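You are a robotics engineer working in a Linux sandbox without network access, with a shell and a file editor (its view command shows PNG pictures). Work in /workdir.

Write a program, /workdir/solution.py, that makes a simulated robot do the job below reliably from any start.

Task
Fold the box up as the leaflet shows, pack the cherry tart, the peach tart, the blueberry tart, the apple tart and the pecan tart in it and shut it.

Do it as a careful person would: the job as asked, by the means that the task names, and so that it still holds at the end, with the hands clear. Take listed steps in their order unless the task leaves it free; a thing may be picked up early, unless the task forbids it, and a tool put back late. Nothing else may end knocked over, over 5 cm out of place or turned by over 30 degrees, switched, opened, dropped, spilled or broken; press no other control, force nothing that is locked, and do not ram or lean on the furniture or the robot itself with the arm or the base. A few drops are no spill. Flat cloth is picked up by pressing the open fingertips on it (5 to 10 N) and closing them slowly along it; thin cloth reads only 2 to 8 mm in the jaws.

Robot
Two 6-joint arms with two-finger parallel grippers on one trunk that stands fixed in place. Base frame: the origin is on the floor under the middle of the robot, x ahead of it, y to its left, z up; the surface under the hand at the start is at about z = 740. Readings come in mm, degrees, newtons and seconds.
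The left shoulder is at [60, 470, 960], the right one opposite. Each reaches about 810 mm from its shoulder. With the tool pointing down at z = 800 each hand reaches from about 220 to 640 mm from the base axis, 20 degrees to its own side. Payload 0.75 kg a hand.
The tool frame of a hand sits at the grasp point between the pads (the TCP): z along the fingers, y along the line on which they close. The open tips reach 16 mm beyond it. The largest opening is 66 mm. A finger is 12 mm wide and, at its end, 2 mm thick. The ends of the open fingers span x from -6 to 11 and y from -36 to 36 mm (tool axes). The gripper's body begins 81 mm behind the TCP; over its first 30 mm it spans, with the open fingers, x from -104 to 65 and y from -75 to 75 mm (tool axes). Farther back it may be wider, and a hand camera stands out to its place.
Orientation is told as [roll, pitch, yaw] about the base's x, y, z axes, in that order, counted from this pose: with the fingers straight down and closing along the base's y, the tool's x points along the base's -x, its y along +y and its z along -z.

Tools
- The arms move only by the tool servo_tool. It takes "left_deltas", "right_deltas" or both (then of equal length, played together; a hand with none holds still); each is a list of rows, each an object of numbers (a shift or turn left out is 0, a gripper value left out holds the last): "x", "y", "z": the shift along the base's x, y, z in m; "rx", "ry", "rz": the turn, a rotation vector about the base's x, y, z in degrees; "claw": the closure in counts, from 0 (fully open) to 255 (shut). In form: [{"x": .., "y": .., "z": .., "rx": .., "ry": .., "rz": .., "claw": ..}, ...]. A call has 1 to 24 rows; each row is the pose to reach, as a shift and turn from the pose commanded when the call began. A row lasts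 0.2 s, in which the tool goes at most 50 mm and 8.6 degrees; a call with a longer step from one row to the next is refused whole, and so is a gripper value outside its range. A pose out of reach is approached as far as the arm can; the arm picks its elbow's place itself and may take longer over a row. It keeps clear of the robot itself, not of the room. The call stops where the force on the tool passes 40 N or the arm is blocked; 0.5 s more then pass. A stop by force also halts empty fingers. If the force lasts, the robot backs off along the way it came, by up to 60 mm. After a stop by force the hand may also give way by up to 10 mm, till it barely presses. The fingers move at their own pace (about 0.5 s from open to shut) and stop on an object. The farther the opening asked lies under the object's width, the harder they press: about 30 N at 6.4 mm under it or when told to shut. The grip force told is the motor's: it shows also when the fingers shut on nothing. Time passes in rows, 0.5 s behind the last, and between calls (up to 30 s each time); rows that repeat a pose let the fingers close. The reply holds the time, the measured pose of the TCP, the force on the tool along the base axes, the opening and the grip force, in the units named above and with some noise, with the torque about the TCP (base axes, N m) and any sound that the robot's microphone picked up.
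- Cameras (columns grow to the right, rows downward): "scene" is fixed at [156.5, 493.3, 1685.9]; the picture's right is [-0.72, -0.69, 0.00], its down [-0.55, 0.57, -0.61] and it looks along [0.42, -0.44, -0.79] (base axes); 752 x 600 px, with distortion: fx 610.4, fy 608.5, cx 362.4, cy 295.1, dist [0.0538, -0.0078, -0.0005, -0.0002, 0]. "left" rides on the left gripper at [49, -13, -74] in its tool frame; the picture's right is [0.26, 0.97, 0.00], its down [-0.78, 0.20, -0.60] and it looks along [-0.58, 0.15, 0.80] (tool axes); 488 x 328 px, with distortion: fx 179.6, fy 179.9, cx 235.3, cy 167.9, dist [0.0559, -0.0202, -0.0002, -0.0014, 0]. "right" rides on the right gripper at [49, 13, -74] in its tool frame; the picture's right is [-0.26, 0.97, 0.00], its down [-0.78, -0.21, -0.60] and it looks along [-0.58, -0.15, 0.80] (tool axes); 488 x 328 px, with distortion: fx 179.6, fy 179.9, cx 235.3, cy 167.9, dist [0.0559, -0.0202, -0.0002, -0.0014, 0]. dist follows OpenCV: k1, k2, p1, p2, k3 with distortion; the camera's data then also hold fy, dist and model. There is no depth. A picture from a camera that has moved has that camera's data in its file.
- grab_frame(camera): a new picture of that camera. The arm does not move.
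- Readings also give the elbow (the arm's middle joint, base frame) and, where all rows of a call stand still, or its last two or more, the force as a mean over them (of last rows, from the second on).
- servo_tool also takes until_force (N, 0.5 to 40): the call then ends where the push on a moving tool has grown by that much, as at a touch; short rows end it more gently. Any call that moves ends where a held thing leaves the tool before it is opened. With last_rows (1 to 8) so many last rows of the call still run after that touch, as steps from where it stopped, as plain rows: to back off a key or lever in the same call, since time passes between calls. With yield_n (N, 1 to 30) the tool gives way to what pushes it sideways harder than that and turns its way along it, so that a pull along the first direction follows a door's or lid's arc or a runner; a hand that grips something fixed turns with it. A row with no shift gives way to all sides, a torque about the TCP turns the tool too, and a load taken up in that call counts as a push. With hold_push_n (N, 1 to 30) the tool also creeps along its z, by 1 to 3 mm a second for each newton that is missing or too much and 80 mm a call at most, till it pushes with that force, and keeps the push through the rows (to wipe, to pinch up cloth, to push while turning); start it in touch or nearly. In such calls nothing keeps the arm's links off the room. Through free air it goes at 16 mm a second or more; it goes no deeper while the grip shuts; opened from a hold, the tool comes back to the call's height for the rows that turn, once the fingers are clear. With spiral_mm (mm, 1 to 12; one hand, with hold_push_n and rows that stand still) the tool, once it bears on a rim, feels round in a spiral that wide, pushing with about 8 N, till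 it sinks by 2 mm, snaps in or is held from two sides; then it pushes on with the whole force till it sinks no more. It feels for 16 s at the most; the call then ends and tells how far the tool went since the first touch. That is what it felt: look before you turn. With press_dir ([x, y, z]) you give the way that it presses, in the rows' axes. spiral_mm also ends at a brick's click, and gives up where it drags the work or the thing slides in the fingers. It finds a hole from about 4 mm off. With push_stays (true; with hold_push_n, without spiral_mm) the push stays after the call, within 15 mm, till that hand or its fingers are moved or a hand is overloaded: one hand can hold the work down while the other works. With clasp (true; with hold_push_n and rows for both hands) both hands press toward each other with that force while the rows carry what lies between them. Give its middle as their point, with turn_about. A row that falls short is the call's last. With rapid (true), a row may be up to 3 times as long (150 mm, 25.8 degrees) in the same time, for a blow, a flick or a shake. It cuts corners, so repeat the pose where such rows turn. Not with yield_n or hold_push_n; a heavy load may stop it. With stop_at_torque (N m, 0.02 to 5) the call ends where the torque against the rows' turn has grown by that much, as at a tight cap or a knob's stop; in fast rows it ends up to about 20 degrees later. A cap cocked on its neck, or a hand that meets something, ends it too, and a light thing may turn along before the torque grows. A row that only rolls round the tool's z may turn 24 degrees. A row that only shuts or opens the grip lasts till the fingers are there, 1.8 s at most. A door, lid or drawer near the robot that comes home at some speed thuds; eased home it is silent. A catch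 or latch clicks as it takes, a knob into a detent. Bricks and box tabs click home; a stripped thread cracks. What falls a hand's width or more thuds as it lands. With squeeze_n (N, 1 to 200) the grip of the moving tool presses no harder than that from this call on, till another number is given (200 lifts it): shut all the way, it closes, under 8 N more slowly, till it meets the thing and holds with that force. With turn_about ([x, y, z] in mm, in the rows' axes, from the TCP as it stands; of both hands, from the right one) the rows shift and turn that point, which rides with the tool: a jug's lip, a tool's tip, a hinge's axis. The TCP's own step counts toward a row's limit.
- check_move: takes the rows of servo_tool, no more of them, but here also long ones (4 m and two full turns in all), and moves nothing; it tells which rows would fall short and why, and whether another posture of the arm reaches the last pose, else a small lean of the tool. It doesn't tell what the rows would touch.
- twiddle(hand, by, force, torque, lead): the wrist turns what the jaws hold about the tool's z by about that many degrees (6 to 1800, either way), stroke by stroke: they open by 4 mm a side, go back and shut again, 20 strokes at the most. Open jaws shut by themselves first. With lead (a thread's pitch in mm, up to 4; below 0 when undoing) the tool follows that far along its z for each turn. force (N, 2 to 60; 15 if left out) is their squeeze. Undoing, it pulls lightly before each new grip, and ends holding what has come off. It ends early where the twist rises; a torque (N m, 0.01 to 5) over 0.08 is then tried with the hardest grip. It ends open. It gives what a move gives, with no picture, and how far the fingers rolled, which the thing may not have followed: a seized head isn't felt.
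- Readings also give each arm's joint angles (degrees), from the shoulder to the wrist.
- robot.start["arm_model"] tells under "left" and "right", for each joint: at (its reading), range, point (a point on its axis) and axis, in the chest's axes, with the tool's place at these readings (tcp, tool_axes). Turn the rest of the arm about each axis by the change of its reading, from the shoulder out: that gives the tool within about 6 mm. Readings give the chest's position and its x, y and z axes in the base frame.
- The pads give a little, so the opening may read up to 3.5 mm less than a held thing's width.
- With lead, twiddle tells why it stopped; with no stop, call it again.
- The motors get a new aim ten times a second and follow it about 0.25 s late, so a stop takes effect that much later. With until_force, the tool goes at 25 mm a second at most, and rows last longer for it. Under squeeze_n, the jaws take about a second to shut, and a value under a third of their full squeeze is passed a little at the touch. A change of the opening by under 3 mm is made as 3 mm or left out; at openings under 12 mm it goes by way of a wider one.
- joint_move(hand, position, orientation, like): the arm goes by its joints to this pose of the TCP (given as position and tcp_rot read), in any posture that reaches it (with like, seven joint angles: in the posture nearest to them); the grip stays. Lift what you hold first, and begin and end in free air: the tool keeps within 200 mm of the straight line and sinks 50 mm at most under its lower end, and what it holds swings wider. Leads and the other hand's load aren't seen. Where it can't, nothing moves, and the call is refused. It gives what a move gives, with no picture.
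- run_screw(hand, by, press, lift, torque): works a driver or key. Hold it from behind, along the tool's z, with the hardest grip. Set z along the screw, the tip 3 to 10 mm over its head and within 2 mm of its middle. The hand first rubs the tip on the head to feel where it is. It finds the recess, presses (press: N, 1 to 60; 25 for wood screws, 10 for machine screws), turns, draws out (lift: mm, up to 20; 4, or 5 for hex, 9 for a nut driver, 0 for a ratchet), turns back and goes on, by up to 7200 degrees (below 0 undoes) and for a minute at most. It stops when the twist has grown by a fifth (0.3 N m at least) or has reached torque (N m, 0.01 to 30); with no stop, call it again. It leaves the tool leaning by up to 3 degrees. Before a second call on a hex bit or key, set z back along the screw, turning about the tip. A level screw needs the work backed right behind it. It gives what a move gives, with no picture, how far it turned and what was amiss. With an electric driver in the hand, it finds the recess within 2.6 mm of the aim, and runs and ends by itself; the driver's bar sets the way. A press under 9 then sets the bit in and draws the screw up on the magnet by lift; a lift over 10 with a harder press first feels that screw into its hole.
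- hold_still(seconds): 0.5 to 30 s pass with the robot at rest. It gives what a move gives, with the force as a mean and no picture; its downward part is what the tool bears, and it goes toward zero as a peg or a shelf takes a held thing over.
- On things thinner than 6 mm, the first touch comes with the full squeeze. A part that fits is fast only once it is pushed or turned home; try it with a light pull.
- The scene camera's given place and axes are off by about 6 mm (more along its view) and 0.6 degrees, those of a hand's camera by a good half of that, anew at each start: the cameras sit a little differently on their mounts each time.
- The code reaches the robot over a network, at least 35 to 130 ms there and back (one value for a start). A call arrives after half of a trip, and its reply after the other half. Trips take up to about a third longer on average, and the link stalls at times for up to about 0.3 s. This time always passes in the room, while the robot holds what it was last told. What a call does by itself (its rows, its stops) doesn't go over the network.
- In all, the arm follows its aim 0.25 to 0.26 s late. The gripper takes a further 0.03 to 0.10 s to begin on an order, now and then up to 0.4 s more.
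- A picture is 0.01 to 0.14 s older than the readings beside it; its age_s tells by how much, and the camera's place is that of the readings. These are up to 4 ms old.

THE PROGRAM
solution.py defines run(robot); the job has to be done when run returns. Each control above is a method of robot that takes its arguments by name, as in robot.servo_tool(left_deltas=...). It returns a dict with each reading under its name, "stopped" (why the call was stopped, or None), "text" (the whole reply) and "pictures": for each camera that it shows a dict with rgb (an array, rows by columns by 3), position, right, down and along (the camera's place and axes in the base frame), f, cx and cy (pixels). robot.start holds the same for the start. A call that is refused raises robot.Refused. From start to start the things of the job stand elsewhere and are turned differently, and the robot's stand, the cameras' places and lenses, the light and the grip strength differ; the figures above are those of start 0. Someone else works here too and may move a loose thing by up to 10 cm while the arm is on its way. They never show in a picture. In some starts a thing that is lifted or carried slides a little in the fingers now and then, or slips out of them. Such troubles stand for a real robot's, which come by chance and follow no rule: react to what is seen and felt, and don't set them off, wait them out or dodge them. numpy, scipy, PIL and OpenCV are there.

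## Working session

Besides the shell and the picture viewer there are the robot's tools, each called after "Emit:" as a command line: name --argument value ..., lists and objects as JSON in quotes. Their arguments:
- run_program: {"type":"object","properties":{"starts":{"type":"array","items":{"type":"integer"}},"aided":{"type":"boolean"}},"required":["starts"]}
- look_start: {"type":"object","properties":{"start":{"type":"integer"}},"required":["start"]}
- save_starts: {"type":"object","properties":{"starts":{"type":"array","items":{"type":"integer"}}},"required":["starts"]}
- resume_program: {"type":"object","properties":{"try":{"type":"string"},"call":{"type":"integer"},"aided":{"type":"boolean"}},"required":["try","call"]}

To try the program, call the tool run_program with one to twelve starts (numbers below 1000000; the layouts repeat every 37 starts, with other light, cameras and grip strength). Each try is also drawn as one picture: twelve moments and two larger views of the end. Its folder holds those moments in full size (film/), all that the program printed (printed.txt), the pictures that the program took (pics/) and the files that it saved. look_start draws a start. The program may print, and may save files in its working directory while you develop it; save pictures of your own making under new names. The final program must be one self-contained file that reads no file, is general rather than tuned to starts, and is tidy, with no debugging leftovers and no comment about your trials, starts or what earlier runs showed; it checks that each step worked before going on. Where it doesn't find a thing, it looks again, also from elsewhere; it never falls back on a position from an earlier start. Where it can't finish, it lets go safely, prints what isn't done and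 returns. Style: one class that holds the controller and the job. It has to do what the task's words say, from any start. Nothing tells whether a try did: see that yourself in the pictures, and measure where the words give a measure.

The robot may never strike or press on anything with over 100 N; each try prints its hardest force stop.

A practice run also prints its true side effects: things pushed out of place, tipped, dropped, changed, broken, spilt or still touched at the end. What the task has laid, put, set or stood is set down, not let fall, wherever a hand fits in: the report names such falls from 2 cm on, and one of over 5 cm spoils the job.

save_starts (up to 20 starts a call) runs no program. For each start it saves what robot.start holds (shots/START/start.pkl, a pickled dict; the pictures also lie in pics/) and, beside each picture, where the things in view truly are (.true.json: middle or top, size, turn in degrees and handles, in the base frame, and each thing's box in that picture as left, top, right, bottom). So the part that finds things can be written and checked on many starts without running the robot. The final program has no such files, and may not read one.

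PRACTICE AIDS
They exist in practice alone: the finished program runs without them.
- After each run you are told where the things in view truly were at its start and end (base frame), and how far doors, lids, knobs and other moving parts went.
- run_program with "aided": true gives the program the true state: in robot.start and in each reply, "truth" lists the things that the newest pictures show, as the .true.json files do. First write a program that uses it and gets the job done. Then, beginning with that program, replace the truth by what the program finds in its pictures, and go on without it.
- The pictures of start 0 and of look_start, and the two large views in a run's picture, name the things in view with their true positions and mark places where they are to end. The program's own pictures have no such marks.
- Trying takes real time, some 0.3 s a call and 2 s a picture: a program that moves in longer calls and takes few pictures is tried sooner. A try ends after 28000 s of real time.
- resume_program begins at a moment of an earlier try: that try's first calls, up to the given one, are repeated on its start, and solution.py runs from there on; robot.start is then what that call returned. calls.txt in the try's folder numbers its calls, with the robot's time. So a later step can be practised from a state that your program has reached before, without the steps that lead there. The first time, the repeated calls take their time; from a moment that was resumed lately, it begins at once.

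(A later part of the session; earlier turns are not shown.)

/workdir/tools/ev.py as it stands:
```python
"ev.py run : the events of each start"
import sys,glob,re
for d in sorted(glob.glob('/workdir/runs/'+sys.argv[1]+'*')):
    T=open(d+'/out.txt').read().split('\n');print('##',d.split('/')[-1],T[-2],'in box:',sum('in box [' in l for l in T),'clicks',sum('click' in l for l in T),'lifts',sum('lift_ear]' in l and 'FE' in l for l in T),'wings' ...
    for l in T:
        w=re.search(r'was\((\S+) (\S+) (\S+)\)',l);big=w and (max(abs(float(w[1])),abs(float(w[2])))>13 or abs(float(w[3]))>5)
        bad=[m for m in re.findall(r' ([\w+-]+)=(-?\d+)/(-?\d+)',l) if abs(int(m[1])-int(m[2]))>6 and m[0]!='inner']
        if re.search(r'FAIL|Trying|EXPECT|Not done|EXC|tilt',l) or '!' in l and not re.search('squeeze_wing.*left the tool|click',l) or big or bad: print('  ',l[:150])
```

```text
truly, at the start (base frame, mm): box middle [365.0, 39.0, 741.0], turned -157.0 degrees; cherry tart middle [373.0, -398.0, 760.0], turned -101.0 degrees; box inside top [365.0, 37.0, 743.0], turned -157.0 degrees; peach tart middle [461.0, -420.0, 760.0], turned -61.0 degrees; blueberry tart middle [550.0, -434.0, 760.0], turned -21.0 degrees; apple tart middle [439.0, 451.0, 760.0], turned 63.0 degrees; pecan tart middle [516.0, 505.0, 760.0], turned 103.0 degrees; box front wall middle [318.0, 150.0, 741.0], turned to -0.0 degrees (shut 90.0, open 0.0); box wall top middle [307.0, 175.0, 741.0], turned to -0.0 degrees (shut 90.0, open 0.0); box inner wall middle [297.0, 200.0, 741.0], turned to 0.0 degrees (shut 90.0, open 0.0); box right front ear middle [211.0, 107.0, 741.0], turned to -0.0 degrees (shut 90.0, open 0.0); box left front ear middle [424.0, 196.0, 741.0], turned to -0.0 degrees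 (shut 90.0, open 0.0); box right side middle [258.0, -6.0, 741.0], turned to 0.0 degrees (shut 90.0, open 0.0); box left side middle [471.0, 83.0, 741.0], turned to 0.0 degrees (shut 90.0, open 0.0); box right back ear middle [305.0, -117.0, 741.0], turned to 0.0 degrees (shut 90.0, open 0.0); box right lid wing middle [360.0, -223.0, 741.0], turned to 0.0 degrees (shut 90.0, open 0.0)
truly, at the end (base frame, mm): box middle [419.0, -79.0, 741.0], turned -179.0 degrees; box inside top [419.0, -81.0, 743.0], turned -179.0 degrees; box back wall middle [420.0, -177.0, 766.0], turned to 87.5 degrees (shut 90.0, open 0.0); cooling board middle [461.0, -417.0, 745.0], turned -101.0 degrees; cooling board middle [478.0, 487.0, 745.0], turned -57.0 degrees; box lid middle [420.0, -86.0, 786.0], turned to 94.6 degrees (shut 90.0, open 0.0); box right lid wing middle [333.0, -85.0, 767.0], turned to 92.8 degrees (shut 90.0, open 0.0); box right side middle [328.0, -80.0, 766.0], turned to 89.7 degrees (shut 90.0, open 0.0); box left side middle [511.0, -78.0, 766.0], turned to 89.8 degrees (shut 90.0, open 0.0); box wall top middle [419.0, 14.0, 790.0], turned to 87.7 degrees (shut 90.0, open 0.0); box front wall middle [419.0, 18.0, 766.0], turned to 89.5 degrees (shut 90.0, open 0.0); box inner wall middle [419.0, 11.0, 766.0], turned to 92.5 degrees (shut 90.0, open 0.0); box lid flap middle [419.0, 6.0, 763.0], turned to 84.0 degrees (shut 90.0, open 0.0)
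truly, parts that move: box front wall turns from 90 (shut) to 0 (open) degrees: -0 at the start, -3.1 to 90.5 on the way, 89.5 at the end; box wall top turns from 90 (shut) to 0 (open) degrees: -0 at the start, -0 to 97.5 on the way, 87.7 at the end; box inner wall turns from 90 (shut) to 0 (open) degrees: 0 at the start, 0 to 109.9 on the way, 92.5 at the end; box right front ear turns from 90 (shut) to 0 (open) degrees: -0 at the start, -46.1 to 147.6 on the way, 89.6 at the end; box left front ear turns from 90 (shut) to 0 (open) degrees: -0 at the start, -54.4 to 151.5 on the way, 89.6 at the end; box right side turns from 90 (shut) to 0 (open) degrees: 0 at the start, 0 to 150.9 on the way, 89.7 at the end; box left side turns from 90 (shut) to 0 (open) degrees: 0 at the start, 0 to 153.5 on the way, 89.8 at the end; box right back ear turns from 90 (shut) to 0 (open) degrees: 0 at the start, -45.4 to 150.3 on the way, 89.4 at the end

start 293: the program ran to its end; ended at 1195 s after 670 calls; force stops 0; side effects: none; picture: runs/068_start293/film.png
truly, at the start (base frame, mm): box middle [474.0, -2.0, 741.0], turned 163.0 degrees; cherry tart middle [321.0, -443.0, 760.0], turned -99.0 degrees; box inside top [474.0, -4.0, 743.0], turned 163.0 degrees; peach tart middle [410.0, -462.0, 760.0], turned -59.0 degrees; blueberry tart middle [499.0, -472.0, 760.0], turned -19.0 degrees; apple tart middle [501.0, 378.0, 760.0], turned -38.0 degrees; pecan tart middle [540.0, 292.0, 760.0], turned 2.0 degrees; box lid flap middle [374.0, -335.0, 741.0], turned to 0.0 degrees (shut 90.0, open 0.0); box lid middle [406.0, -229.0, 741.0], turned to 0.0 degrees (shut 90.0, open 0.0); box right side middle [363.0, 31.0, 741.0], turned to 0.0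 degrees (shut 90.0, open 0.0); box right lid wing middle [304.0, -201.0, 741.0], turned to 0.0 degrees (shut 90.0, open 0.0); box left lid wing middle [507.0, -262.0, 741.0], turned to 0.0 degrees (shut 90.0, open 0.0); box right back ear middle [329.0, -84.0, 741.0], turned to 0.0 degrees (shut 90.0, open 0.0); cooling board middle [410.0, -459.0, 745.0], turned -99.0 degrees; box right front ear middle [399.0, 148.0, 741.0], turned to -0.0 degrees (shut 90.0, open 0.0); box back wall middle [439.0, -118.0, 741.0], turned to -0.0 degrees (shut 90.0, open 0.0)
truly, at the end (base frame, mm): box middle [397.0, 50.0, 741.0], turned -179.0 degrees; box wall top middle [396.0, 144.0, 789.0], turned to 91.3 degrees (shut 90.0, open 0.0); cooling board middle [521.0, 336.0, 745.0], turned -158.0 degrees; box lid flap middle [396.0, 135.0, 787.0], turned to 90.0 degrees (shut 90.0, open 0.0); cooling board middle [410.0, -459.0, 745.0], turned -99.0 degrees; box front wall middle [396.0, 147.0, 766.0], turned to 89.4 degrees (shut 90.0, open 0.0); box inner wall middle [396.0, 140.0, 766.0], turned to 87.9 degrees (shut 90.0, open 0.0); box lid middle [397.0, 42.0, 798.0], turned to 87.6 degrees (shut 90.0, open 0.0); box back wall middle [398.0, -48.0, 766.0], turned to 86.9 degrees (shut 90.0, open 0.0); box right lid wing middle [312.0, 46.0, 780.0], turned to 94.2 degrees (shut 90.0, open 0.0); box right side middle [305.0, 49.0, 766.0], turned to 89.5 degrees (shut 90.0, open 0.0); box left side middle [489.0, 51.0, 766.0], turned to 89.7 degrees (shut 90.0, open 0.0)
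truly, parts that move: box lid flap turns from 90 (shut) to 0 (open) degrees: 0 at the start, -17.3 to 117.7 on the way, 90 at the end; box lid turns from 90 (shut) to 0 (open) degrees: 0 at the start, -5.3 to 87.7 on the way, 87.6 at the end; box right side turns from 90 (shut) to 0 (open) degrees: 0 at the start, 0 to 151.9 on the way, 89.5 at the end; box right lid wing turns from 90 (shut) to 0 (open) degrees: 0 at the start, 0 to 163.7 on the way, 94.2 at the end; box left lid wing turns from 90 (shut) to 0 (open) degrees: 0 at the start, -0.3 to 155.9 on the way, 92 at the end; box right back ear turns from 90 (shut) to 0 (open) degrees: 0 at the start, -49.4 to 150.3 on the way, 89.4 at the end; box right front ear turns from 90 (shut) to 0 (open) degrees: -0 at the start, -50 to 149.6 on the way, 89.6 at the end; box back wall turns from 90 (shut) to 0 (open) degrees: -0 at the start, -0 to 90.5 on the way, 86.9 at the end

start 331: the program ran to its end; ended at 1131 s after 650 calls; force stops 0; side effects: none; picture: runs/068_start331/film.png
truly, at the start (base frame, mm): box middle [478.0, -16.0, 741.0], turned 171.0 degrees; cherry tart middle [398.0, -526.0, 760.0], turned -93.0 degrees; box inside top [478.0, -18.0, 743.0], turned 171.0 degrees; peach tart middle [488.0, -536.0, 760.0], turned -53.0 degrees; blueberry tart middle [578.0, -536.0, 760.0], turned -13.0 degrees; apple tart middle [331.0, 299.0, 760.0], turned 51.0 degrees; pecan tart middle [418.0, 336.0, 760.0], turned 91.0 degrees; box right lid wing middle [337.0, -237.0, 741.0], turned to 0.0 degrees (shut 90.0, open 0.0); box lid middle [442.0, -250.0, 741.0], turned to 0.0 degrees (shut 90.0, open 0.0); box lid flap middle [425.0, -360.0, 741.0], turned to 0.0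 degrees (shut 90.0, open 0.0); box right side middle [364.0, 1.0, 741.0], turned to 0.0 degrees (shut 90.0, open 0.0); box right front ear middle [383.0, 122.0, 741.0], turned to -0.0 degrees (shut 90.0, open 0.0); box right back ear middle [346.0, -117.0, 741.0], turned to 0.0 degrees (shut 90.0, open 0.0); box back wall middle [460.0, -136.0, 741.0], turned to -0.0 degrees (shut 90.0, open 0.0); box left lid wing middle [546.0, -269.0, 741.0], turned to 0.0 degrees (shut 90.0, open 0.0); box front wall middle [497.0, 103.0, 741.0], turned to -0.0 degrees (shut 90.0, open 0.0)
truly, at the end (base frame, mm): box middle [397.0, 29.0, 741.0], turned -180.0 degrees; box inside top [397.0, 27.0, 743.0], turned -180.0 degrees; cooling board middle [374.0, 318.0, 745.0], turned -69.0 degrees; box wall top middle [396.0, 122.0, 790.0], turned to 87.5 degrees (shut 90.0, open 0.0); box front wall middle [396.0, 125.0, 766.0], turned to 89.4 degrees (shut 90.0, open 0.0); box inner wall middle [396.0, 118.0, 766.0], turned to 91.6 degrees (shut 90.0, open 0.0); box lid flap middle [396.0, 114.0, 765.0], turned to 85.9 degrees (shut 90.0, open 0.0); cooling board middle [488.0, -533.0, 745.0], turned -93.0 degrees; box back wall middle [398.0, -69.0, 766.0], turned to 87.6 degrees (shut 90.0, open 0.0); box left back ear middle [462.0, -64.0, 766.0], turned to 89.5 degrees (shut 90.0, open 0.0); box lid middle [397.0, 22.0, 787.0], turned to 93.8 degrees (shut 90.0, open 0.0); box right side middle [305.0, 28.0, 766.0], turned to 89.4 degrees (shut 90.0, open 0.0); box right lid wing middle [312.0, 24.0, 768.0], turned to 95.8 degrees (shut 90.0, open 0.0); box left side middle [489.0, 29.0, 766.0], turned to 89.4 degrees (shut 90.0, open 0.0); box left lid wing middle [483.0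, 25.0, 768.0], turned to 93.0 degrees (shut 90.0, open 0.0)
truly, parts that move: box right lid wing turns from 90 (shut) to 0 (open) degrees: 0 at the start, -0.2 to 160.7 on the way, 95.8 at the end; box lid turns from 90 (shut) to 0 (open) degrees: 0 at the start, -2.8 to 93.8 on the way, 93.8 at the end; box lid flap turns from 90 (shut) to 0 (open) degrees: 0 at the start, -7.9 to 119.9 on the way, 85.9 at the end; box right side turns from 90 (shut) to 0 (open) degrees: 0 at the start, 0 to 147.7 on the way, 89.4 at the end; box right front ear turns from 90 (shut) to 0 (open) degrees: -0 at the start, -33.8 to 148.6 on the way, 89.6 at the end; box right back ear turns from 90 (shut) to 0 (open) degrees: 0 at the start, -32.4 to 149.9 on the way, 89.4 at the end; box back wall turns from 90 (shut) to 0 (open) degrees: -0 at the start, -0.1 to 90.5 on the way, 87.6 at the end; box left lid wing turns from 90 (shut) to 0 (open) degrees: 0 at the start, 0 to 155.9 on the way, 93 at the end

start 369: the program ran to its end; ended at 1129 s after 694 calls; force stops 0; side effects: none; picture: runs/068_start369/film.png
truly, at the start (base frame, mm): box middle [450.0, 120.0, 741.0], turned 171.0 degrees; cherry tart middle [460.0, -570.0, 760.0], turned 17.0 degrees; box inside top [450.0, 119.0, 743.0], turned 171.0 degrees; peach tart middle [438.0, -482.0, 760.0], turned 57.0 degrees; blueberry tart middle [407.0, -398.0, 760.0], turned 97.0 degrees; apple tart middle [503.0, 494.0, 760.0], turned -71.0 degrees; pecan tart middle [488.0, 401.0, 760.0], turned -31.0 degrees; box lid flap middle [399.0, -223.0, 741.0], turned to 0.0 degrees (shut 90.0, open 0.0); box lid middle [415.0, -113.0, 741.0], turned to 0.0 degrees (shut 90.0, open 0.0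); box right lid wing middle [310.0, -101.0, 741.0], turned to 0.0 degrees (shut 90.0, open 0.0); box left lid wing middle [519.0, -132.0, 741.0], turned to 0.0 degrees (shut 90.0, open 0.0); box back wall middle [432.0, 1.0, 741.0], turned to -0.0 degrees (shut 90.0, open 0.0); box right back ear middle [318.0, 19.0, 741.0], turned to 0.0 degrees (shut 90.0, open 0.0); box right side middle [336.0, 138.0, 741.0], turned to 0.0 degrees (shut 90.0, open 0.0); box left back ear middle [547.0, -16.0, 741.0], turned to 0.0 degrees (shut 90.0, open 0.0); box right front ear middle [354.0, 259.0, 741.0], turned to -0.0 degrees (shut 90.0, open 0.0)
truly, at the end (base frame, mm): box inside top [397.0, 19.0, 743.0], turned -179.0 degrees; cooling board middle [435.0, -483.0, 745.0], turned 17.0 degrees; box wall top middle [395.0, 114.0, 790.0], turned to 90.0 degrees (shut 90.0, open 0.0); cooling board middle [496.0, 447.0, 745.0], turned 169.0 degrees; box front wall middle [395.0, 118.0, 766.0], turned to 89.4 degrees (shut 90.0, open 0.0); box lid flap middle [395.0, 106.0, 767.0], turned to 86.1 degrees (shut 90.0, open 0.0); box back wall middle [400.0, -77.0, 766.0], turned to 87.5 degrees (shut 90.0, open 0.0); box lid middle [397.0, 14.0, 788.0], turned to 93.6 degrees (shut 90.0, open 0.0); box right side middle [305.0, 18.0, 766.0], turned to 89.5 degrees (shut 90.0, open 0.0); box right lid wing middle [312.0, 14.0, 769.0], turned to 93.9 degrees (shut 90.0, open 0.0); box left side middle [489.0, 23.0, 766.0], turned to 89.9 degrees (shut 90.0, open 0.0); box left lid wing middle [484.0, 19.0, 769.0], turned to 90.2 degrees (shut 90.0, open 0.0)
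truly, parts that move: box lid flap turns from 90 (shut) to 0 (open) degrees: 0 at the start, -4.5 to 115.8 on the way, 86.1 at the end; box lid turns from 90 (shut) to 0 (open) degrees: 0 at the start, -3.8 to 93.6 on the way, 93.6 at the end; box right lid wing turns from 90 (shut) to 0 (open) degrees: 0 at the start, 0 to 161 on the way, 93.9 at the end; box left lid wing turns from 90 (shut) to 0 (open) degrees: 0 at the start, -0.1 to 153.5 on the way, 90.2 at the end; box back wall turns from 90 (shut) to 0 (open) degrees: -0 at the start, -0.1 to 90.5 on the way, 87.5 at the end; box right back ear turns from 90 (shut) to 0 (open) degrees: 0 at the start, -47.9 to 149.8 on the way, 90 at the end; box right side turns from 90 (shut) to 0 (open) degrees: 0 at the start, 0 to 151.5 on the way, 89.5 at the end; box left back ear turns from 90 (shut) to 0 (open) degrees: 0 at the start, -66.7 to 151.2 on the way, 89.4 at the end

start 372: the program ran to its end; ended at 1173 s after 672 calls; force stops 0; side effects: none; picture: runs/068_start372/film.png
truly, at the start (base frame, mm): box middle [409.0, 4.0, 741.0], turned 151.0 degrees; cherry tart middle [426.0, -386.0, 760.0], turned -77.0 degrees; box inside top [408.0, 3.0, 743.0], turned 151.0 degrees; peach tart middle [515.0, -371.0, 760.0], turned -37.0 degrees; blueberry tart middle [602.0, -348.0, 760.0], turned 3.0 degrees; pecan tart middle [604.0, 370.0, 760.0], turned 66.0 degrees; box back wall middle [350.0, -101.0, 741.0], turned to -0.0 degrees (shut 90.0, open 0.0); box lid middle [293.0, -201.0, 741.0], turned to 0.0 degrees (shut 90.0, open 0.0); box right front ear middle [369.0, 168.0, 741.0], turned to -0.0 degrees (shut 90.0, open 0.0); box right side middle [308.0, 61.0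, 741.0], turned to 0.0 degrees (shut 90.0, open 0.0); box left lid wing middle [383.0, -256.0, 741.0], turned to 0.0 degrees (shut 90.0, open 0.0); box right lid wing middle [199.0, -152.0, 741.0], turned to 0.0 degrees (shut 90.0, open 0.0); box left back ear middle [450.0, -157.0, 741.0], turned to 0.0 degrees (shut 90.0, open 0.0); box right back ear middle [249.0, -43.0, 741.0], turned to 0.0 degrees (shut 90.0, open 0.0); box front wall middle [468.0, 110.0, 741.0], turned to -0.0 degrees (shut 90.0, open 0.0); box wall top middle [482.0, 133.0, 741.0], turned to -0.0 degrees (shut 90.0, open 0.0)
truly, at the end (base frame, mm): box inside top [405.0, 31.0, 743.0], turned 180.0 degrees; cooling board middle [514.0, -368.0, 745.0], turned -77.0 degrees; box wall top middle [405.0, 126.0, 790.0], turned to 88.2 degrees (shut 90.0, open 0.0); cooling board middle [557.0, 372.0, 745.0], turned -94.0 degrees; box front wall middle [405.0, 129.0, 766.0], turned to 89.4 degrees (shut 90.0, open 0.0); box inner wall middle [405.0, 122.0, 766.0], turned to 91.0 degrees (shut 90.0, open 0.0); box lid flap middle [405.0, 118.0, 765.0], turned to 85.8 degrees (shut 90.0, open 0.0); box back wall middle [405.0, -65.0, 766.0], turned to 87.5 degrees (shut 90.0, open 0.0); box lid middle [405.0, 25.0, 787.0], turned to 93.9 degrees (shut 90.0, open 0.0); box right side middle [313.0, 33.0, 766.0], turned to 89.4 degrees (shut 90.0, open 0.0); box right lid wing middle [319.0, 28.0, 768.0], turned to 94.0 degrees (shut 90.0, open 0.0); box left side middle [496.0, 32.0, 766.0], turned to 90.0 degrees (shut 90.0, open 0.0)
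truly, parts that move: box back wall turns from 90 (shut) to 0 (open) degrees: -0 at the start, -0.3 to 90.5 on the way, 87.5 at the end; box lid turns from 90 (shut) to 0 (open) degrees: 0 at the start, -3.9 to 93.9 on the way, 93.9 at the end; box right front ear turns from 90 (shut) to 0 (open) degrees: -0 at the start, -35.1 to 146.9 on the way, 89.6 at the end; box right side turns from 90 (shut) to 0 (open) degrees: 0 at the start, 0 to 148.1 on the way, 89.4 at the end; box left lid wing turns from 90 (shut) to 0 (open) degrees: 0 at the start, 0 to 157.5 on the way, 94.2 at the end; box right lid wing turns from 90 (shut) to 0 (open) degrees: 0 at the start, -0.1 to 159.1 on the way, 94 at the end; box left back ear turns from 90 (shut) to 0 (open) degrees: 0 at the start, -48.6 to 149.6 on the way, 89.4 at the end; box right back ear turns from 90 (shut) to 0 (open) degrees: 0 at the start, -34 to 148.6 on the way, 89.4 at the end

start 412: the program ran to its end; ended at 1147 s after 644 calls; force stops 0; side effects: none; picture: runs/068_start412/film.png
truly, at the start (base frame, mm): box middle [420.0, 98.0, 741.0], turned -176.0 degrees; cherry tart middle [381.0, -425.0, 760.0], turned -59.0 degrees; box inside top [420.0, 97.0, 743.0], turned -176.0 degrees; peach tart middle [460.0, -383.0, 760.0], turned -19.0 degrees; blueberry tart middle [535.0, -332.0, 760.0], turned 21.0 degrees; apple tart middle [389.0, 559.0, 760.0], turned -156.0 degrees; pecan tart middle [295.0, 564.0, 760.0], turned -116.0 degrees; box front wall middle [413.0, 219.0, 741.0], turned to -0.0 degrees (shut 90.0, open 0.0); box wall top middle [411.0, 246.0, 741.0], turned to -0.0 degrees (shut 90.0, open 0.0); box right front ear middle [297.0, 213.0, 741.0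], turned to -0.0 degrees (shut 90.0, open 0.0); box inner wall middle [409.0, 273.0, 741.0], turned to 0.0 degrees (shut 90.0, open 0.0); box right side middle [305.0, 91.0, 741.0], turned to 0.0 degrees (shut 90.0, open 0.0); box left front ear middle [528.0, 228.0, 741.0], turned to -0.0 degrees (shut 90.0, open 0.0); box right back ear middle [313.0, -29.0, 741.0], turned to 0.0 degrees (shut 90.0, open 0.0); box right lid wing middle [330.0, -147.0, 741.0], turned to 0.0 degrees (shut 90.0, open 0.0); box left side middle [536.0, 106.0, 741.0], turned to 0.0 degrees (shut 90.0, open 0.0)
truly, at the end (base frame, mm): box inside top [396.0, 45.0, 743.0], turned 180.0 degrees; cooling board middle [459.0, -380.0, 745.0], turned -59.0 degrees; box wall top middle [396.0, 140.0, 790.0], turned to 87.1 degrees (shut 90.0, open 0.0); box front wall middle [396.0, 143.0, 766.0], turned to 89.4 degrees (shut 90.0, open 0.0); box inner wall middle [396.0, 136.0, 766.0], turned to 92.0 degrees (shut 90.0, open 0.0); box lid flap middle [396.0, 132.0, 766.0], turned to 86.0 degrees (shut 90.0, open 0.0); cooling board middle [342.0, 561.0, 745.0], turned 84.0 degrees; box lid middle [396.0, 39.0, 788.0], turned to 93.7 degrees (shut 90.0, open 0.0); box back wall middle [396.0, -51.0, 766.0], turned to 87.5 degrees (shut 90.0, open 0.0); box right side middle [305.0, 47.0, 766.0], turned to 89.9 degrees (shut 90.0, open 0.0); box right lid wing middle [311.0, 42.0, 769.0], turned to 95.6 degrees (shut 90.0, open 0.0); box left side middle [488.0, 46.0, 766.0], turned to 89.9 degrees (shut 90.0, open 0.0)
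truly, parts that move: box front wall turns from 90 (shut) to 0 (open) degrees: -0 at the start, -2.7 to 90.5 on the way, 89.4 at the end; box wall top turns from 90 (shut) to 0 (open) degrees: -0 at the start, -0 to 97.5 on the way, 87.1 at the end; box right front ear turns from 90 (shut) to 0 (open) degrees: -0 at the start, -54.5 to 148 on the way, 89.6 at the end; box inner wall turns from 90 (shut) to 0 (open) degrees: 0 at the start, 0 to 110 on the way, 92 at the end; box right side turns from 90 (shut) to 0 (open) degrees: 0 at the start, 0 to 153.3 on the way, 89.9 at the end; box left front ear turns from 90 (shut) to 0 (open) degrees: -0 at the start, -71.1 to 153.1 on the way, 89.6 at the end; box right back ear turns from 90 (shut) to 0 (open) degrees: 0 at the start, -54.2 to 148.5 on the way, 89.4 at the end; box right lid wing turns from 90 (shut) to 0 (open) degrees: 0 at the start, 0 to 160.3 on the way, 95.6 at the end

start 450: the program ran to its end; ended at 1141 s after 657 calls; force stops 0; side effects: none; picture: runs/068_start450/film.png
truly, at the start (base frame, mm): box middle [375.0, 143.0, 741.0], turned -155.0 degrees; cherry tart middle [622.0, -453.0, 760.0], turned 60.0 degrees; box inside top [376.0, 141.0, 743.0], turned -155.0 degrees; peach tart middle [547.0, -403.0, 760.0], turned 100.0 degrees; blueberry tart middle [467.0, -361.0, 760.0], turned 140.0 degrees; apple tart middle [392.0, 497.0, 760.0], turned 37.0 degrees; pecan tart middle [485.0, 512.0, 760.0], turned 77.0 degrees; box front wall middle [324.0, 252.0, 741.0], turned to -0.0 degrees (shut 90.0, open 0.0); box wall top middle [313.0, 277.0, 741.0], turned to -0.0 degrees (shut 90.0, open 0.0); box inner wall middle [301.0, 302.0, 741.0], turned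 to 0.0 degrees (shut 90.0, open 0.0); box left front ear middle [428.0, 303.0, 741.0], turned to -0.0 degrees (shut 90.0, open 0.0); box left side middle [480.0, 192.0, 741.0], turned to 0.0 degrees (shut 90.0, open 0.0); box right lid wing middle [380.0, -119.0, 741.0], turned to 0.0 degrees (shut 90.0, open 0.0); box right front ear middle [219.0, 205.0, 741.0], turned to -0.0 degrees (shut 90.0, open 0.0); box right side middle [270.0, 94.0, 741.0], turned to 0.0 degrees (shut 90.0, open 0.0); box right back ear middle [321.0, -15.0, 741.0], turned to 0.0 degrees (shut 90.0, open 0.0)
truly, at the end (base frame, mm): box inside top [399.0, 22.0, 743.0], turned -179.0 degrees; box wall top middle [398.0, 118.0, 789.0], turned to 90.7 degrees (shut 90.0, open 0.0); cooling board middle [546.0, -406.0, 745.0], turned 60.0 degrees; cooling board middle [439.0, 505.0, 745.0], turned -83.0 degrees; box front wall middle [398.0, 121.0, 766.0], turned to 89.4 degrees (shut 90.0, open 0.0); box inner wall middle [398.0, 114.0, 766.0], turned to 88.4 degrees (shut 90.0, open 0.0); box lid flap middle [398.0, 109.0, 766.0], turned to 86.1 degrees (shut 90.0, open 0.0); box back wall middle [400.0, -74.0, 766.0], turned to 87.5 degrees (shut 90.0, open 0.0); box lid middle [399.0, 17.0, 788.0], turned to 93.6 degrees (shut 90.0, open 0.0); box right side middle [308.0, 23.0, 766.0], turned to 89.9 degrees (shut 90.0, open 0.0); box right lid wing middle [314.0, 19.0, 769.0], turned to 93.7 degrees (shut 90.0, open 0.0); box left side middle [491.0, 25.0, 766.0], turned to 90.0 degrees (shut 90.0, open 0.0)
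truly, parts that move: box front wall turns from 90 (shut) to 0 (open) degrees: -0 at the start, -3.2 to 90.6 on the way, 89.4 at the end; box wall top turns from 90 (shut) to 0 (open) degrees: -0 at the start, -0 to 97.5 on the way, 90.7 at the end; box inner wall turns from 90 (shut) to 0 (open) degrees: 0 at the start, 0 to 110 on the way, 88.4 at the end; box left front ear turns from 90 (shut) to 0 (open) degrees: -0 at the start, -67.8 to 153.2 on the way, 89.6 at the end; box left side turns from 90 (shut) to 0 (open) degrees: 0 at the start, 0 to 157.5 on the way, 90 at the end; box right lid wing turns from 90 (shut) to 0 (open) degrees: 0 at the start, 0 to 160.3 on the way, 93.7 at the end; box right front ear turns from 90 (shut) to 0 (open) degrees: -0 at the start, -40.5 to 145.7 on the way, 89.6 at the end; box right side turns from 90 (shut) to 0 (open) degrees: 0 at the start, 0 to 149.4 on the way, 89.9 at the end

start 503: the program ran to its end; ended at 1108 s after 657 calls; force stops 0; side effects: none; picture: runs/068_start503/film.png
truly, at the start (base frame, mm): box middle [361.0, 40.0, 741.0], turned -162.0 degrees; cherry tart middle [360.0, -645.0, 760.0], turned 20.0 degrees; box inside top [362.0, 39.0, 743.0], turned -162.0 degrees; peach tart middle [334.0, -558.0, 760.0], turned 60.0 degrees; blueberry tart middle [300.0, -475.0, 760.0], turned 100.0 degrees; apple tart middle [409.0, 318.0, 760.0], turned -154.0 degrees; pecan tart middle [315.0, 320.0, 760.0], turned -114.0 degrees; box right side middle [251.0, 5.0, 741.0], turned to 0.0 degrees (shut 90.0, open 0.0); box right back ear middle [288.0, -109.0, 741.0], turned to 0.0 degrees (shut 90.0, open 0.0); box back wall middle [398.0, -75.0, 741.0], turned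 to -0.0 degrees (shut 90.0, open 0.0); box right front ear middle [214.0, 122.0, 741.0], turned to -0.0 degrees (shut 90.0, open 0.0); box front wall middle [325.0, 155.0, 741.0], turned to -0.0 degrees (shut 90.0, open 0.0); box wall top middle [316.0, 181.0, 741.0], turned to -0.0 degrees (shut 90.0, open 0.0); box left side middle [472.0, 76.0, 741.0], turned to 0.0 degrees (shut 90.0, open 0.0); box inner wall middle [308.0, 207.0, 741.0], turned to 0.0 degrees (shut 90.0, open 0.0); box left back ear middle [508.0, -39.0, 741.0], turned to 0.0 degrees (shut 90.0, open 0.0)
truly, at the end (base frame, mm): box inside top [402.0, 28.0, 743.0], turned -179.0 degrees; cooling board middle [362.0, 319.0, 745.0], turned 86.0 degrees; box wall top middle [401.0, 123.0, 790.0], turned to 86.4 degrees (shut 90.0, open 0.0); box front wall middle [400.0, 126.0, 766.0], turned to 89.4 degrees (shut 90.0, open 0.0); box inner wall middle [401.0, 119.0, 766.0], turned to 92.8 degrees (shut 90.0, open 0.0); box lid flap middle [401.0, 115.0, 767.0], turned to 86.2 degrees (shut 90.0, open 0.0); cooling board middle [331.0, -559.0, 745.0], turned 20.0 degrees; box back wall middle [404.0, -68.0, 766.0], turned to 87.4 degrees (shut 90.0, open 0.0); box lid middle [402.0, 22.0, 788.0], turned to 93.5 degrees (shut 90.0, open 0.0); box right side middle [311.0, 28.0, 766.0], turned to 89.9 degrees (shut 90.0, open 0.0); box right lid wing middle [316.0, 24.0, 769.0], turned to 92.9 degrees (shut 90.0, open 0.0); box left side middle [494.0, 31.0, 766.0], turned to 90.2 degrees (shut 90.0, open 0.0); box left lid wing middle [489.0, 27.0, 769.0], turned to 90.3 degrees (shut 90.0, open 0.0)
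truly, parts that move: box right side turns from 90 (shut) to 0 (open) degrees: 0 at the start, 0 to 150.4 on the way, 89.9 at the end; box right back ear turns from 90 (shut) to 0 (open) degrees: 0 at the start, -43.5 to 149.8 on the way, 89.4 at the end; box back wall turns from 90 (shut) to 0 (open) degrees: -0 at the start, -0.4 to 90.5 on the way, 87.4 at the end; box right front ear turns from 90 (shut) to 0 (open) degrees: -0 at the start, -44.1 to 147.7 on the way, 89.6 at the end; box front wall turns from 90 (shut) to 0 (open) degrees: -0 at the start, -2.7 to 90.6 on the way, 89.4 at the end; box wall top turns from 90 (shut) to 0 (open) degrees: -0 at the start, -0 to 97.6 on the way, 86.4 at the end; box left side turns from 90 (shut) to 0 (open) degrees: 0 at the start, 0 to 151.3 on the way, 90.2 at the end; box inner wall turns from 90 (shut) to 0 (open) degrees: 0 at the start, 0 to 109.9 on the way, 92.8 at the end

start 518: the program ran to its end; ended at 1127 s after 643 calls; force stops 0; side effects: none; picture: runs/068_start518/film.png
truly, at the start (base frame, mm): box middle [431.0, 76.0, 741.0], turned -180.0 degrees; cherry tart middle [523.0, -367.0, 760.0], turned -103.0 degrees; box inside top [431.0, 74.0, 743.0], turned -180.0 degrees; peach tart middle [610.0, -392.0, 760.0], turned -63.0 degrees; blueberry tart middle [699.0, -408.0, 760.0], turned -23.0 degrees; apple tart middle [523.0, 420.0, 760.0], turned 25.0 degrees; pecan tart middle [617.0, 415.0, 760.0], turned 65.0 degrees; box right lid wing middle [326.0, -164.0, 741.0], turned to 0.0 degrees (shut 90.0, open 0.0); box right back ear middle [316.0, -45.0, 741.0], turned to 0.0 degrees (shut 90.0, open 0.0); box lid middle [432.0, -161.0, 741.0], turned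 to 0.0 degrees (shut 90.0, open 0.0); box right side middle [316.0, 75.0, 741.0], turned to 0.0 degrees (shut 90.0, open 0.0); box back wall middle [432.0, -45.0, 741.0], turned to -0.0 degrees (shut 90.0, open 0.0); box right front ear middle [315.0, 198.0, 741.0], turned to -0.0 degrees (shut 90.0, open 0.0); box lid flap middle [432.0, -272.0, 741.0], turned to 0.0 degrees (shut 90.0, open 0.0); box left lid wing middle [538.0, -164.0, 741.0], turned to 0.0 degrees (shut 90.0, open 0.0); box front wall middle [431.0, 196.0, 741.0], turned to -0.0 degrees (shut 90.0, open 0.0)
truly, at the end (base frame, mm): box middle [403.0, 21.0, 741.0], turned 179.0 degrees; box inside top [403.0, 19.0, 743.0], turned 179.0 degrees; box wall top middle [405.0, 114.0, 790.0], turned to 86.6 degrees (shut 90.0, open 0.0); box front wall middle [405.0, 118.0, 766.0], turned to 89.4 degrees (shut 90.0, open 0.0); box inner wall middle [405.0, 110.0, 766.0], turned to 92.5 degrees (shut 90.0, open 0.0); box lid flap middle [405.0, 106.0, 767.0], turned to 86.4 degrees (shut 90.0, open 0.0); cooling board middle [570.0, 417.0, 745.0], turned -95.0 degrees; box back wall middle [402.0, -77.0, 766.0], turned to 87.4 degrees (shut 90.0, open 0.0); cooling board middle [611.0, -389.0, 745.0], turned -103.0 degrees; box lid middle [403.0, 14.0, 788.0], turned to 93.3 degrees (shut 90.0, open 0.0); box right lid wing middle [318.0, 18.0, 770.0], turned to 95.6 degrees (shut 90.0, open 0.0); box right side middle [312.0, 22.0, 766.0], turned to 89.3 degrees (shut 90.0, open 0.0); box left lid wing middle [490.0, 15.0, 769.0], turned to 90.7 degrees (shut 90.0, open 0.0); box left side middle [495.0, 19.0, 766.0], turned to 90.0 degrees (shut 90.0, open 0.0)
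truly, parts that move: box right lid wing turns from 90 (shut) to 0 (open) degrees: 0 at the start, 0 to 160.6 on the way, 95.6 at the end; box right back ear turns from 90 (shut) to 0 (open) degrees: 0 at the start, -53.3 to 151.8 on the way, 89.4 at the end; box lid turns from 90 (shut) to 0 (open) degrees: 0 at the start, -3.1 to 93.3 on the way, 93.3 at the end; box right side turns from 90 (shut) to 0 (open) degrees: 0 at the start, 0 to 153 on the way, 89.3 at the end; box back wall turns from 90 (shut) to 0 (open) degrees: -0 at the start, -1.7 to 90.5 on the way, 87.4 at the end; box right front ear turns from 90 (shut) to 0 (open) degrees: -0 at the start, -53.6 to 148.8 on the way, 89.6 at the end; box lid flap turns from 90 (shut) to 0 (open) degrees: 0 at the start, -7 to 117.6 on the way, 86.4 at the end; box left lid wing turns from 90 (shut) to 0 (open) degrees: 0 at the start, 0 to 159 on the way, 90.7 at the end
```

```bash
cd /workdir; python3 tools/ev.py 068 | cut -c1-190 | grep -v "\] 0\.[89]"
```

```text
## 068_start140 time 1146.6 calls 653 in box: 5 clicks 1 lifts 2 wings 95 85 90 slides 3
   [285 r fold_ear] 0.62 FAIL was(0 0 0) BE-=87
      !333 lock_front:1217 stopped in row 10 (left hand): the held thing left the tool; the comma
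## 068_start179 time 1126.7 calls 673 in box: 5 clicks 1 lifts 2 wings 95 88 slides 3
## 068_start217 time 1082.4 calls 648 in box: 0 clicks 1 lifts 2 wings 93 88 slides 3
      EXPECT pick:1404
   Trying to pack the cherry tart: it is not where it was.
      EXPECT pick:1404
   Trying to pack the cherry tart: it is not where it was.
      EXPECT pick:1404
   Trying to pack the cherry tart: it is not where it was.
      EXPECT pick:1404
   Trying to pack the cherry tart: it is not where it was.
   Not done: pack the cherry tart, pack the peach tart, pack the blueberry tart, pack the apple tart, pack the pecan tart, shut the box
## 068_start255 time 1451.9 calls 818 in box: 5 clicks 1 lifts 2 wings 92 85 91 slides 10
      EXPECT shut:1520
   Trying to shut the box: the lid does not stay shut.
      !685 swing_lid:1473 stopped in row 4 (right hand): the force on the tool passed its limit 
   Trying to shut the box: the right hand was stopped.
   [695 r inspect] 0.76  was(7 -77 1) back=87 lid=94 flap=30
   [710 l inspect] 0.79  was(6 -17 0)
   [736 l inspect] 0.79  was(7 -15 -0)
      !745 swing_lid:1473 stopped in row 4 (right hand): the force on the tool passed its limit 
   Trying to shut the box: the right hand was stopped.
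   [755 r inspect] 0.77  was(6 -85 -0) back=87 lid=94 flap=34
      !806 swing_lid:1473 stopped in row 4 (right hand): the force on the tool passed its limit 
   Trying to shut the box: the right hand was stopped.
   Not done: shut the box
## 068_start293 time 1194.5 calls 670 in box: 5 clicks 1 lifts 2 wings 93 91 slides 3
## 068_start331 time 1130.9 calls 650 in box: 5 clicks 1 lifts 2 wings 95 93 slides 3
## 068_start369 time 1129.2 calls 694 in box: 5 clicks 1 lifts 2 wings 91 90 slides 3
      EXPECT pack:1456
   Trying to pack the peach tart: it is not seen in the box.
      EXPECT pick:1413
   Trying to pack the apple tart: it is not where it was.
## 068_start372 time 1172.6 calls 672 in box: 5 clicks 1 lifts 2 wings 93 93 slides 3
## 068_start412 time 1147.1 calls 644 in box: 5 clicks 1 lifts 2 wings 93 84 86 slides 3
## 068_start450 time 1140.8 calls 657 in box: 5 clicks 1 lifts 2 wings 92 85 87 slides 3
## 068_start503 time 1107.8 calls 657 in box: 5 clicks 1 lifts 2 wings 92 90 slides 3
## 068_start518 time 1126.5 calls 643 in box: 5 clicks 1 lifts 2 wings 95 82 90 slides 3
```

```bash
cd /workdir; grep -n "^box\|== 11" -A0 runs/068_start217/out.txt | cut -c1-250; sed -n '/== 11/,$p' runs/068_start217/out.txt | cut -c1-150 | head -14; echo; sed -n '/== 16/,$p' runs/068_start255/out.txt | cut -c1-150 | head -9; echo; sed -n '/== 16/,$p' runs/068_start293/out.txt | cut -c1-150; echo;  sed -n '/== 11/,/== 16/p' runs/068_start369/out.txt | cut -c1-150; cat tools/pv.py | head -3
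```

```text
2:box [331.5  72.4 158.4] bias [ 0.6  0.3 -0.2 -1.4 -0.7  1.2] [-0.1  0.  -0.4  1.1  0.4  3.1] tarts {'che': [519, -307], 'blu': [692, -274], 'pec': [337, 444], 'pea': [606, -297], 'app': [426, 415]}
--
70:== 11 pack the cherry tart call 528 t 927 box [360.   3. 179.] lane 80
== 11 pack the cherry tart call 528 t 927 box [360.   3. 179.] lane 80
[533 l slide_tray] 0.88  was(-1 0 -0)
[543 l inspect] 0.88  was(2 -0 0)
   EXPECT pick:1404
Trying to pack the cherry tart: it is not where it was.
[557 r inspect] 0.86  was(-0 -0 0) back=33 lid=0
[560 l inspect] 0.86  was(0 -0 0)
   in box False None
   EXPECT pick:1404
Trying to pack the cherry tart: it is not where it was.
[587 r inspect] 0.85  was(0 -0 -0) back=33 lid=-0
[590 l inspect] 0.87  was(0 0 -0)
   in box False None
   EXPECT pick:1404

== 16 shut the box call 626 t 1083 box [403.  20. 180.] lane 20
[637 l tuck_flap] 0.93  was(-4 4 -1) lid=62
[653 l inspect] 0.90  was(1 35 -1) back=80 lid=95
   EXPECT shut:1520
Trying to shut the box: the lid does not stay shut.
[661 r inspect] 0.86  was(0 -3 0) back=78 lid=95 flap=87
[666 l slide_tray] 0.85  was(-1 -1 -0)
[676 l inspect] 0.81  was(7 -4 0)
   !685 swing_lid:1473 stopped in row 4 (right hand): the force on the tool passed its limit 

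== 16 shut the box call 631 t 1113 box [402.  19. 180.] lane 20
[642 l tuck_flap] 0.88  was(-0 2 -1) lid=66
[660 l inspect] 0.86  was(-2 26 -0) back=86 lid=89
== 17 withdraw call 661 t 1176 box [400.  47. 180.] lane 20
time 1194.5 calls 670

== 11 pack the cherry tart call 501 t 837 box [359.  -1. 178.] lane 20
[506 l slide_tray] 0.92  was(-1 1 -0)
[516 l inspect] 0.93  was(-1 -2 0)
[532 r put] 0.77  was(1 1 0)
   in box [ 2.5 -0.8] None
== 12 pack the peach tart call 538 t 892 box [405.  18. 180.] lane 20
[551 r put] 0.81  was(-0 -0 -0)
   in box False None
   EXPECT pack:1456
Trying to pack the peach tart: it is not seen in the box.
[565 r inspect] 0.84  was(-0 -1 0) back=33 lid=-0
[568 l inspect] 0.92  was(-0 1 -0)
   in box [-36.2  50.1] None
== 13 pack the blueberry tart call 570 t 938 box [404.  18. 180.] lane 20
[585 r put] 0.86  was(0 0 0)
   in box [41.6 49.9] None
== 14 pack the apple tart call 591 t 968 box [404.  18. 180.] lane 20
   EXPECT pick:1413
Trying to pack the apple tart: it is not where it was.
[604 r inspect] 0.85  was(-1 -1 0) back=32 lid=-0
[607 l inspect] 0.92  was(-0 1 -0)
   in box False None
[634 l put] 0.86  was(1 -0 0)
   in box [-38.  -57.6] None
== 15 pack the pecan tart call 640 t 1032 box [404.  17. 180.] lane 20
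[651 l put] 0.83  was(-0 1 -0)
   in box [ 43.8 -47.8] None
== 16 shut the box call 657 t 1056 box [403.  18. 180.] lane 20
"pv.py n1 n2 ... [r=run] [s=scale] [c=cols] [m=1: draw the belief after that look]"
import sys;a=sys.argv[1:];exec(open('tools/vl.py').read());kw=dict(x.split('=') for x in a if '=' in x);a=[x for x in a if '=' not in x]
if os.path.exists('v/a.png'): os.remove('v/a.png')
```

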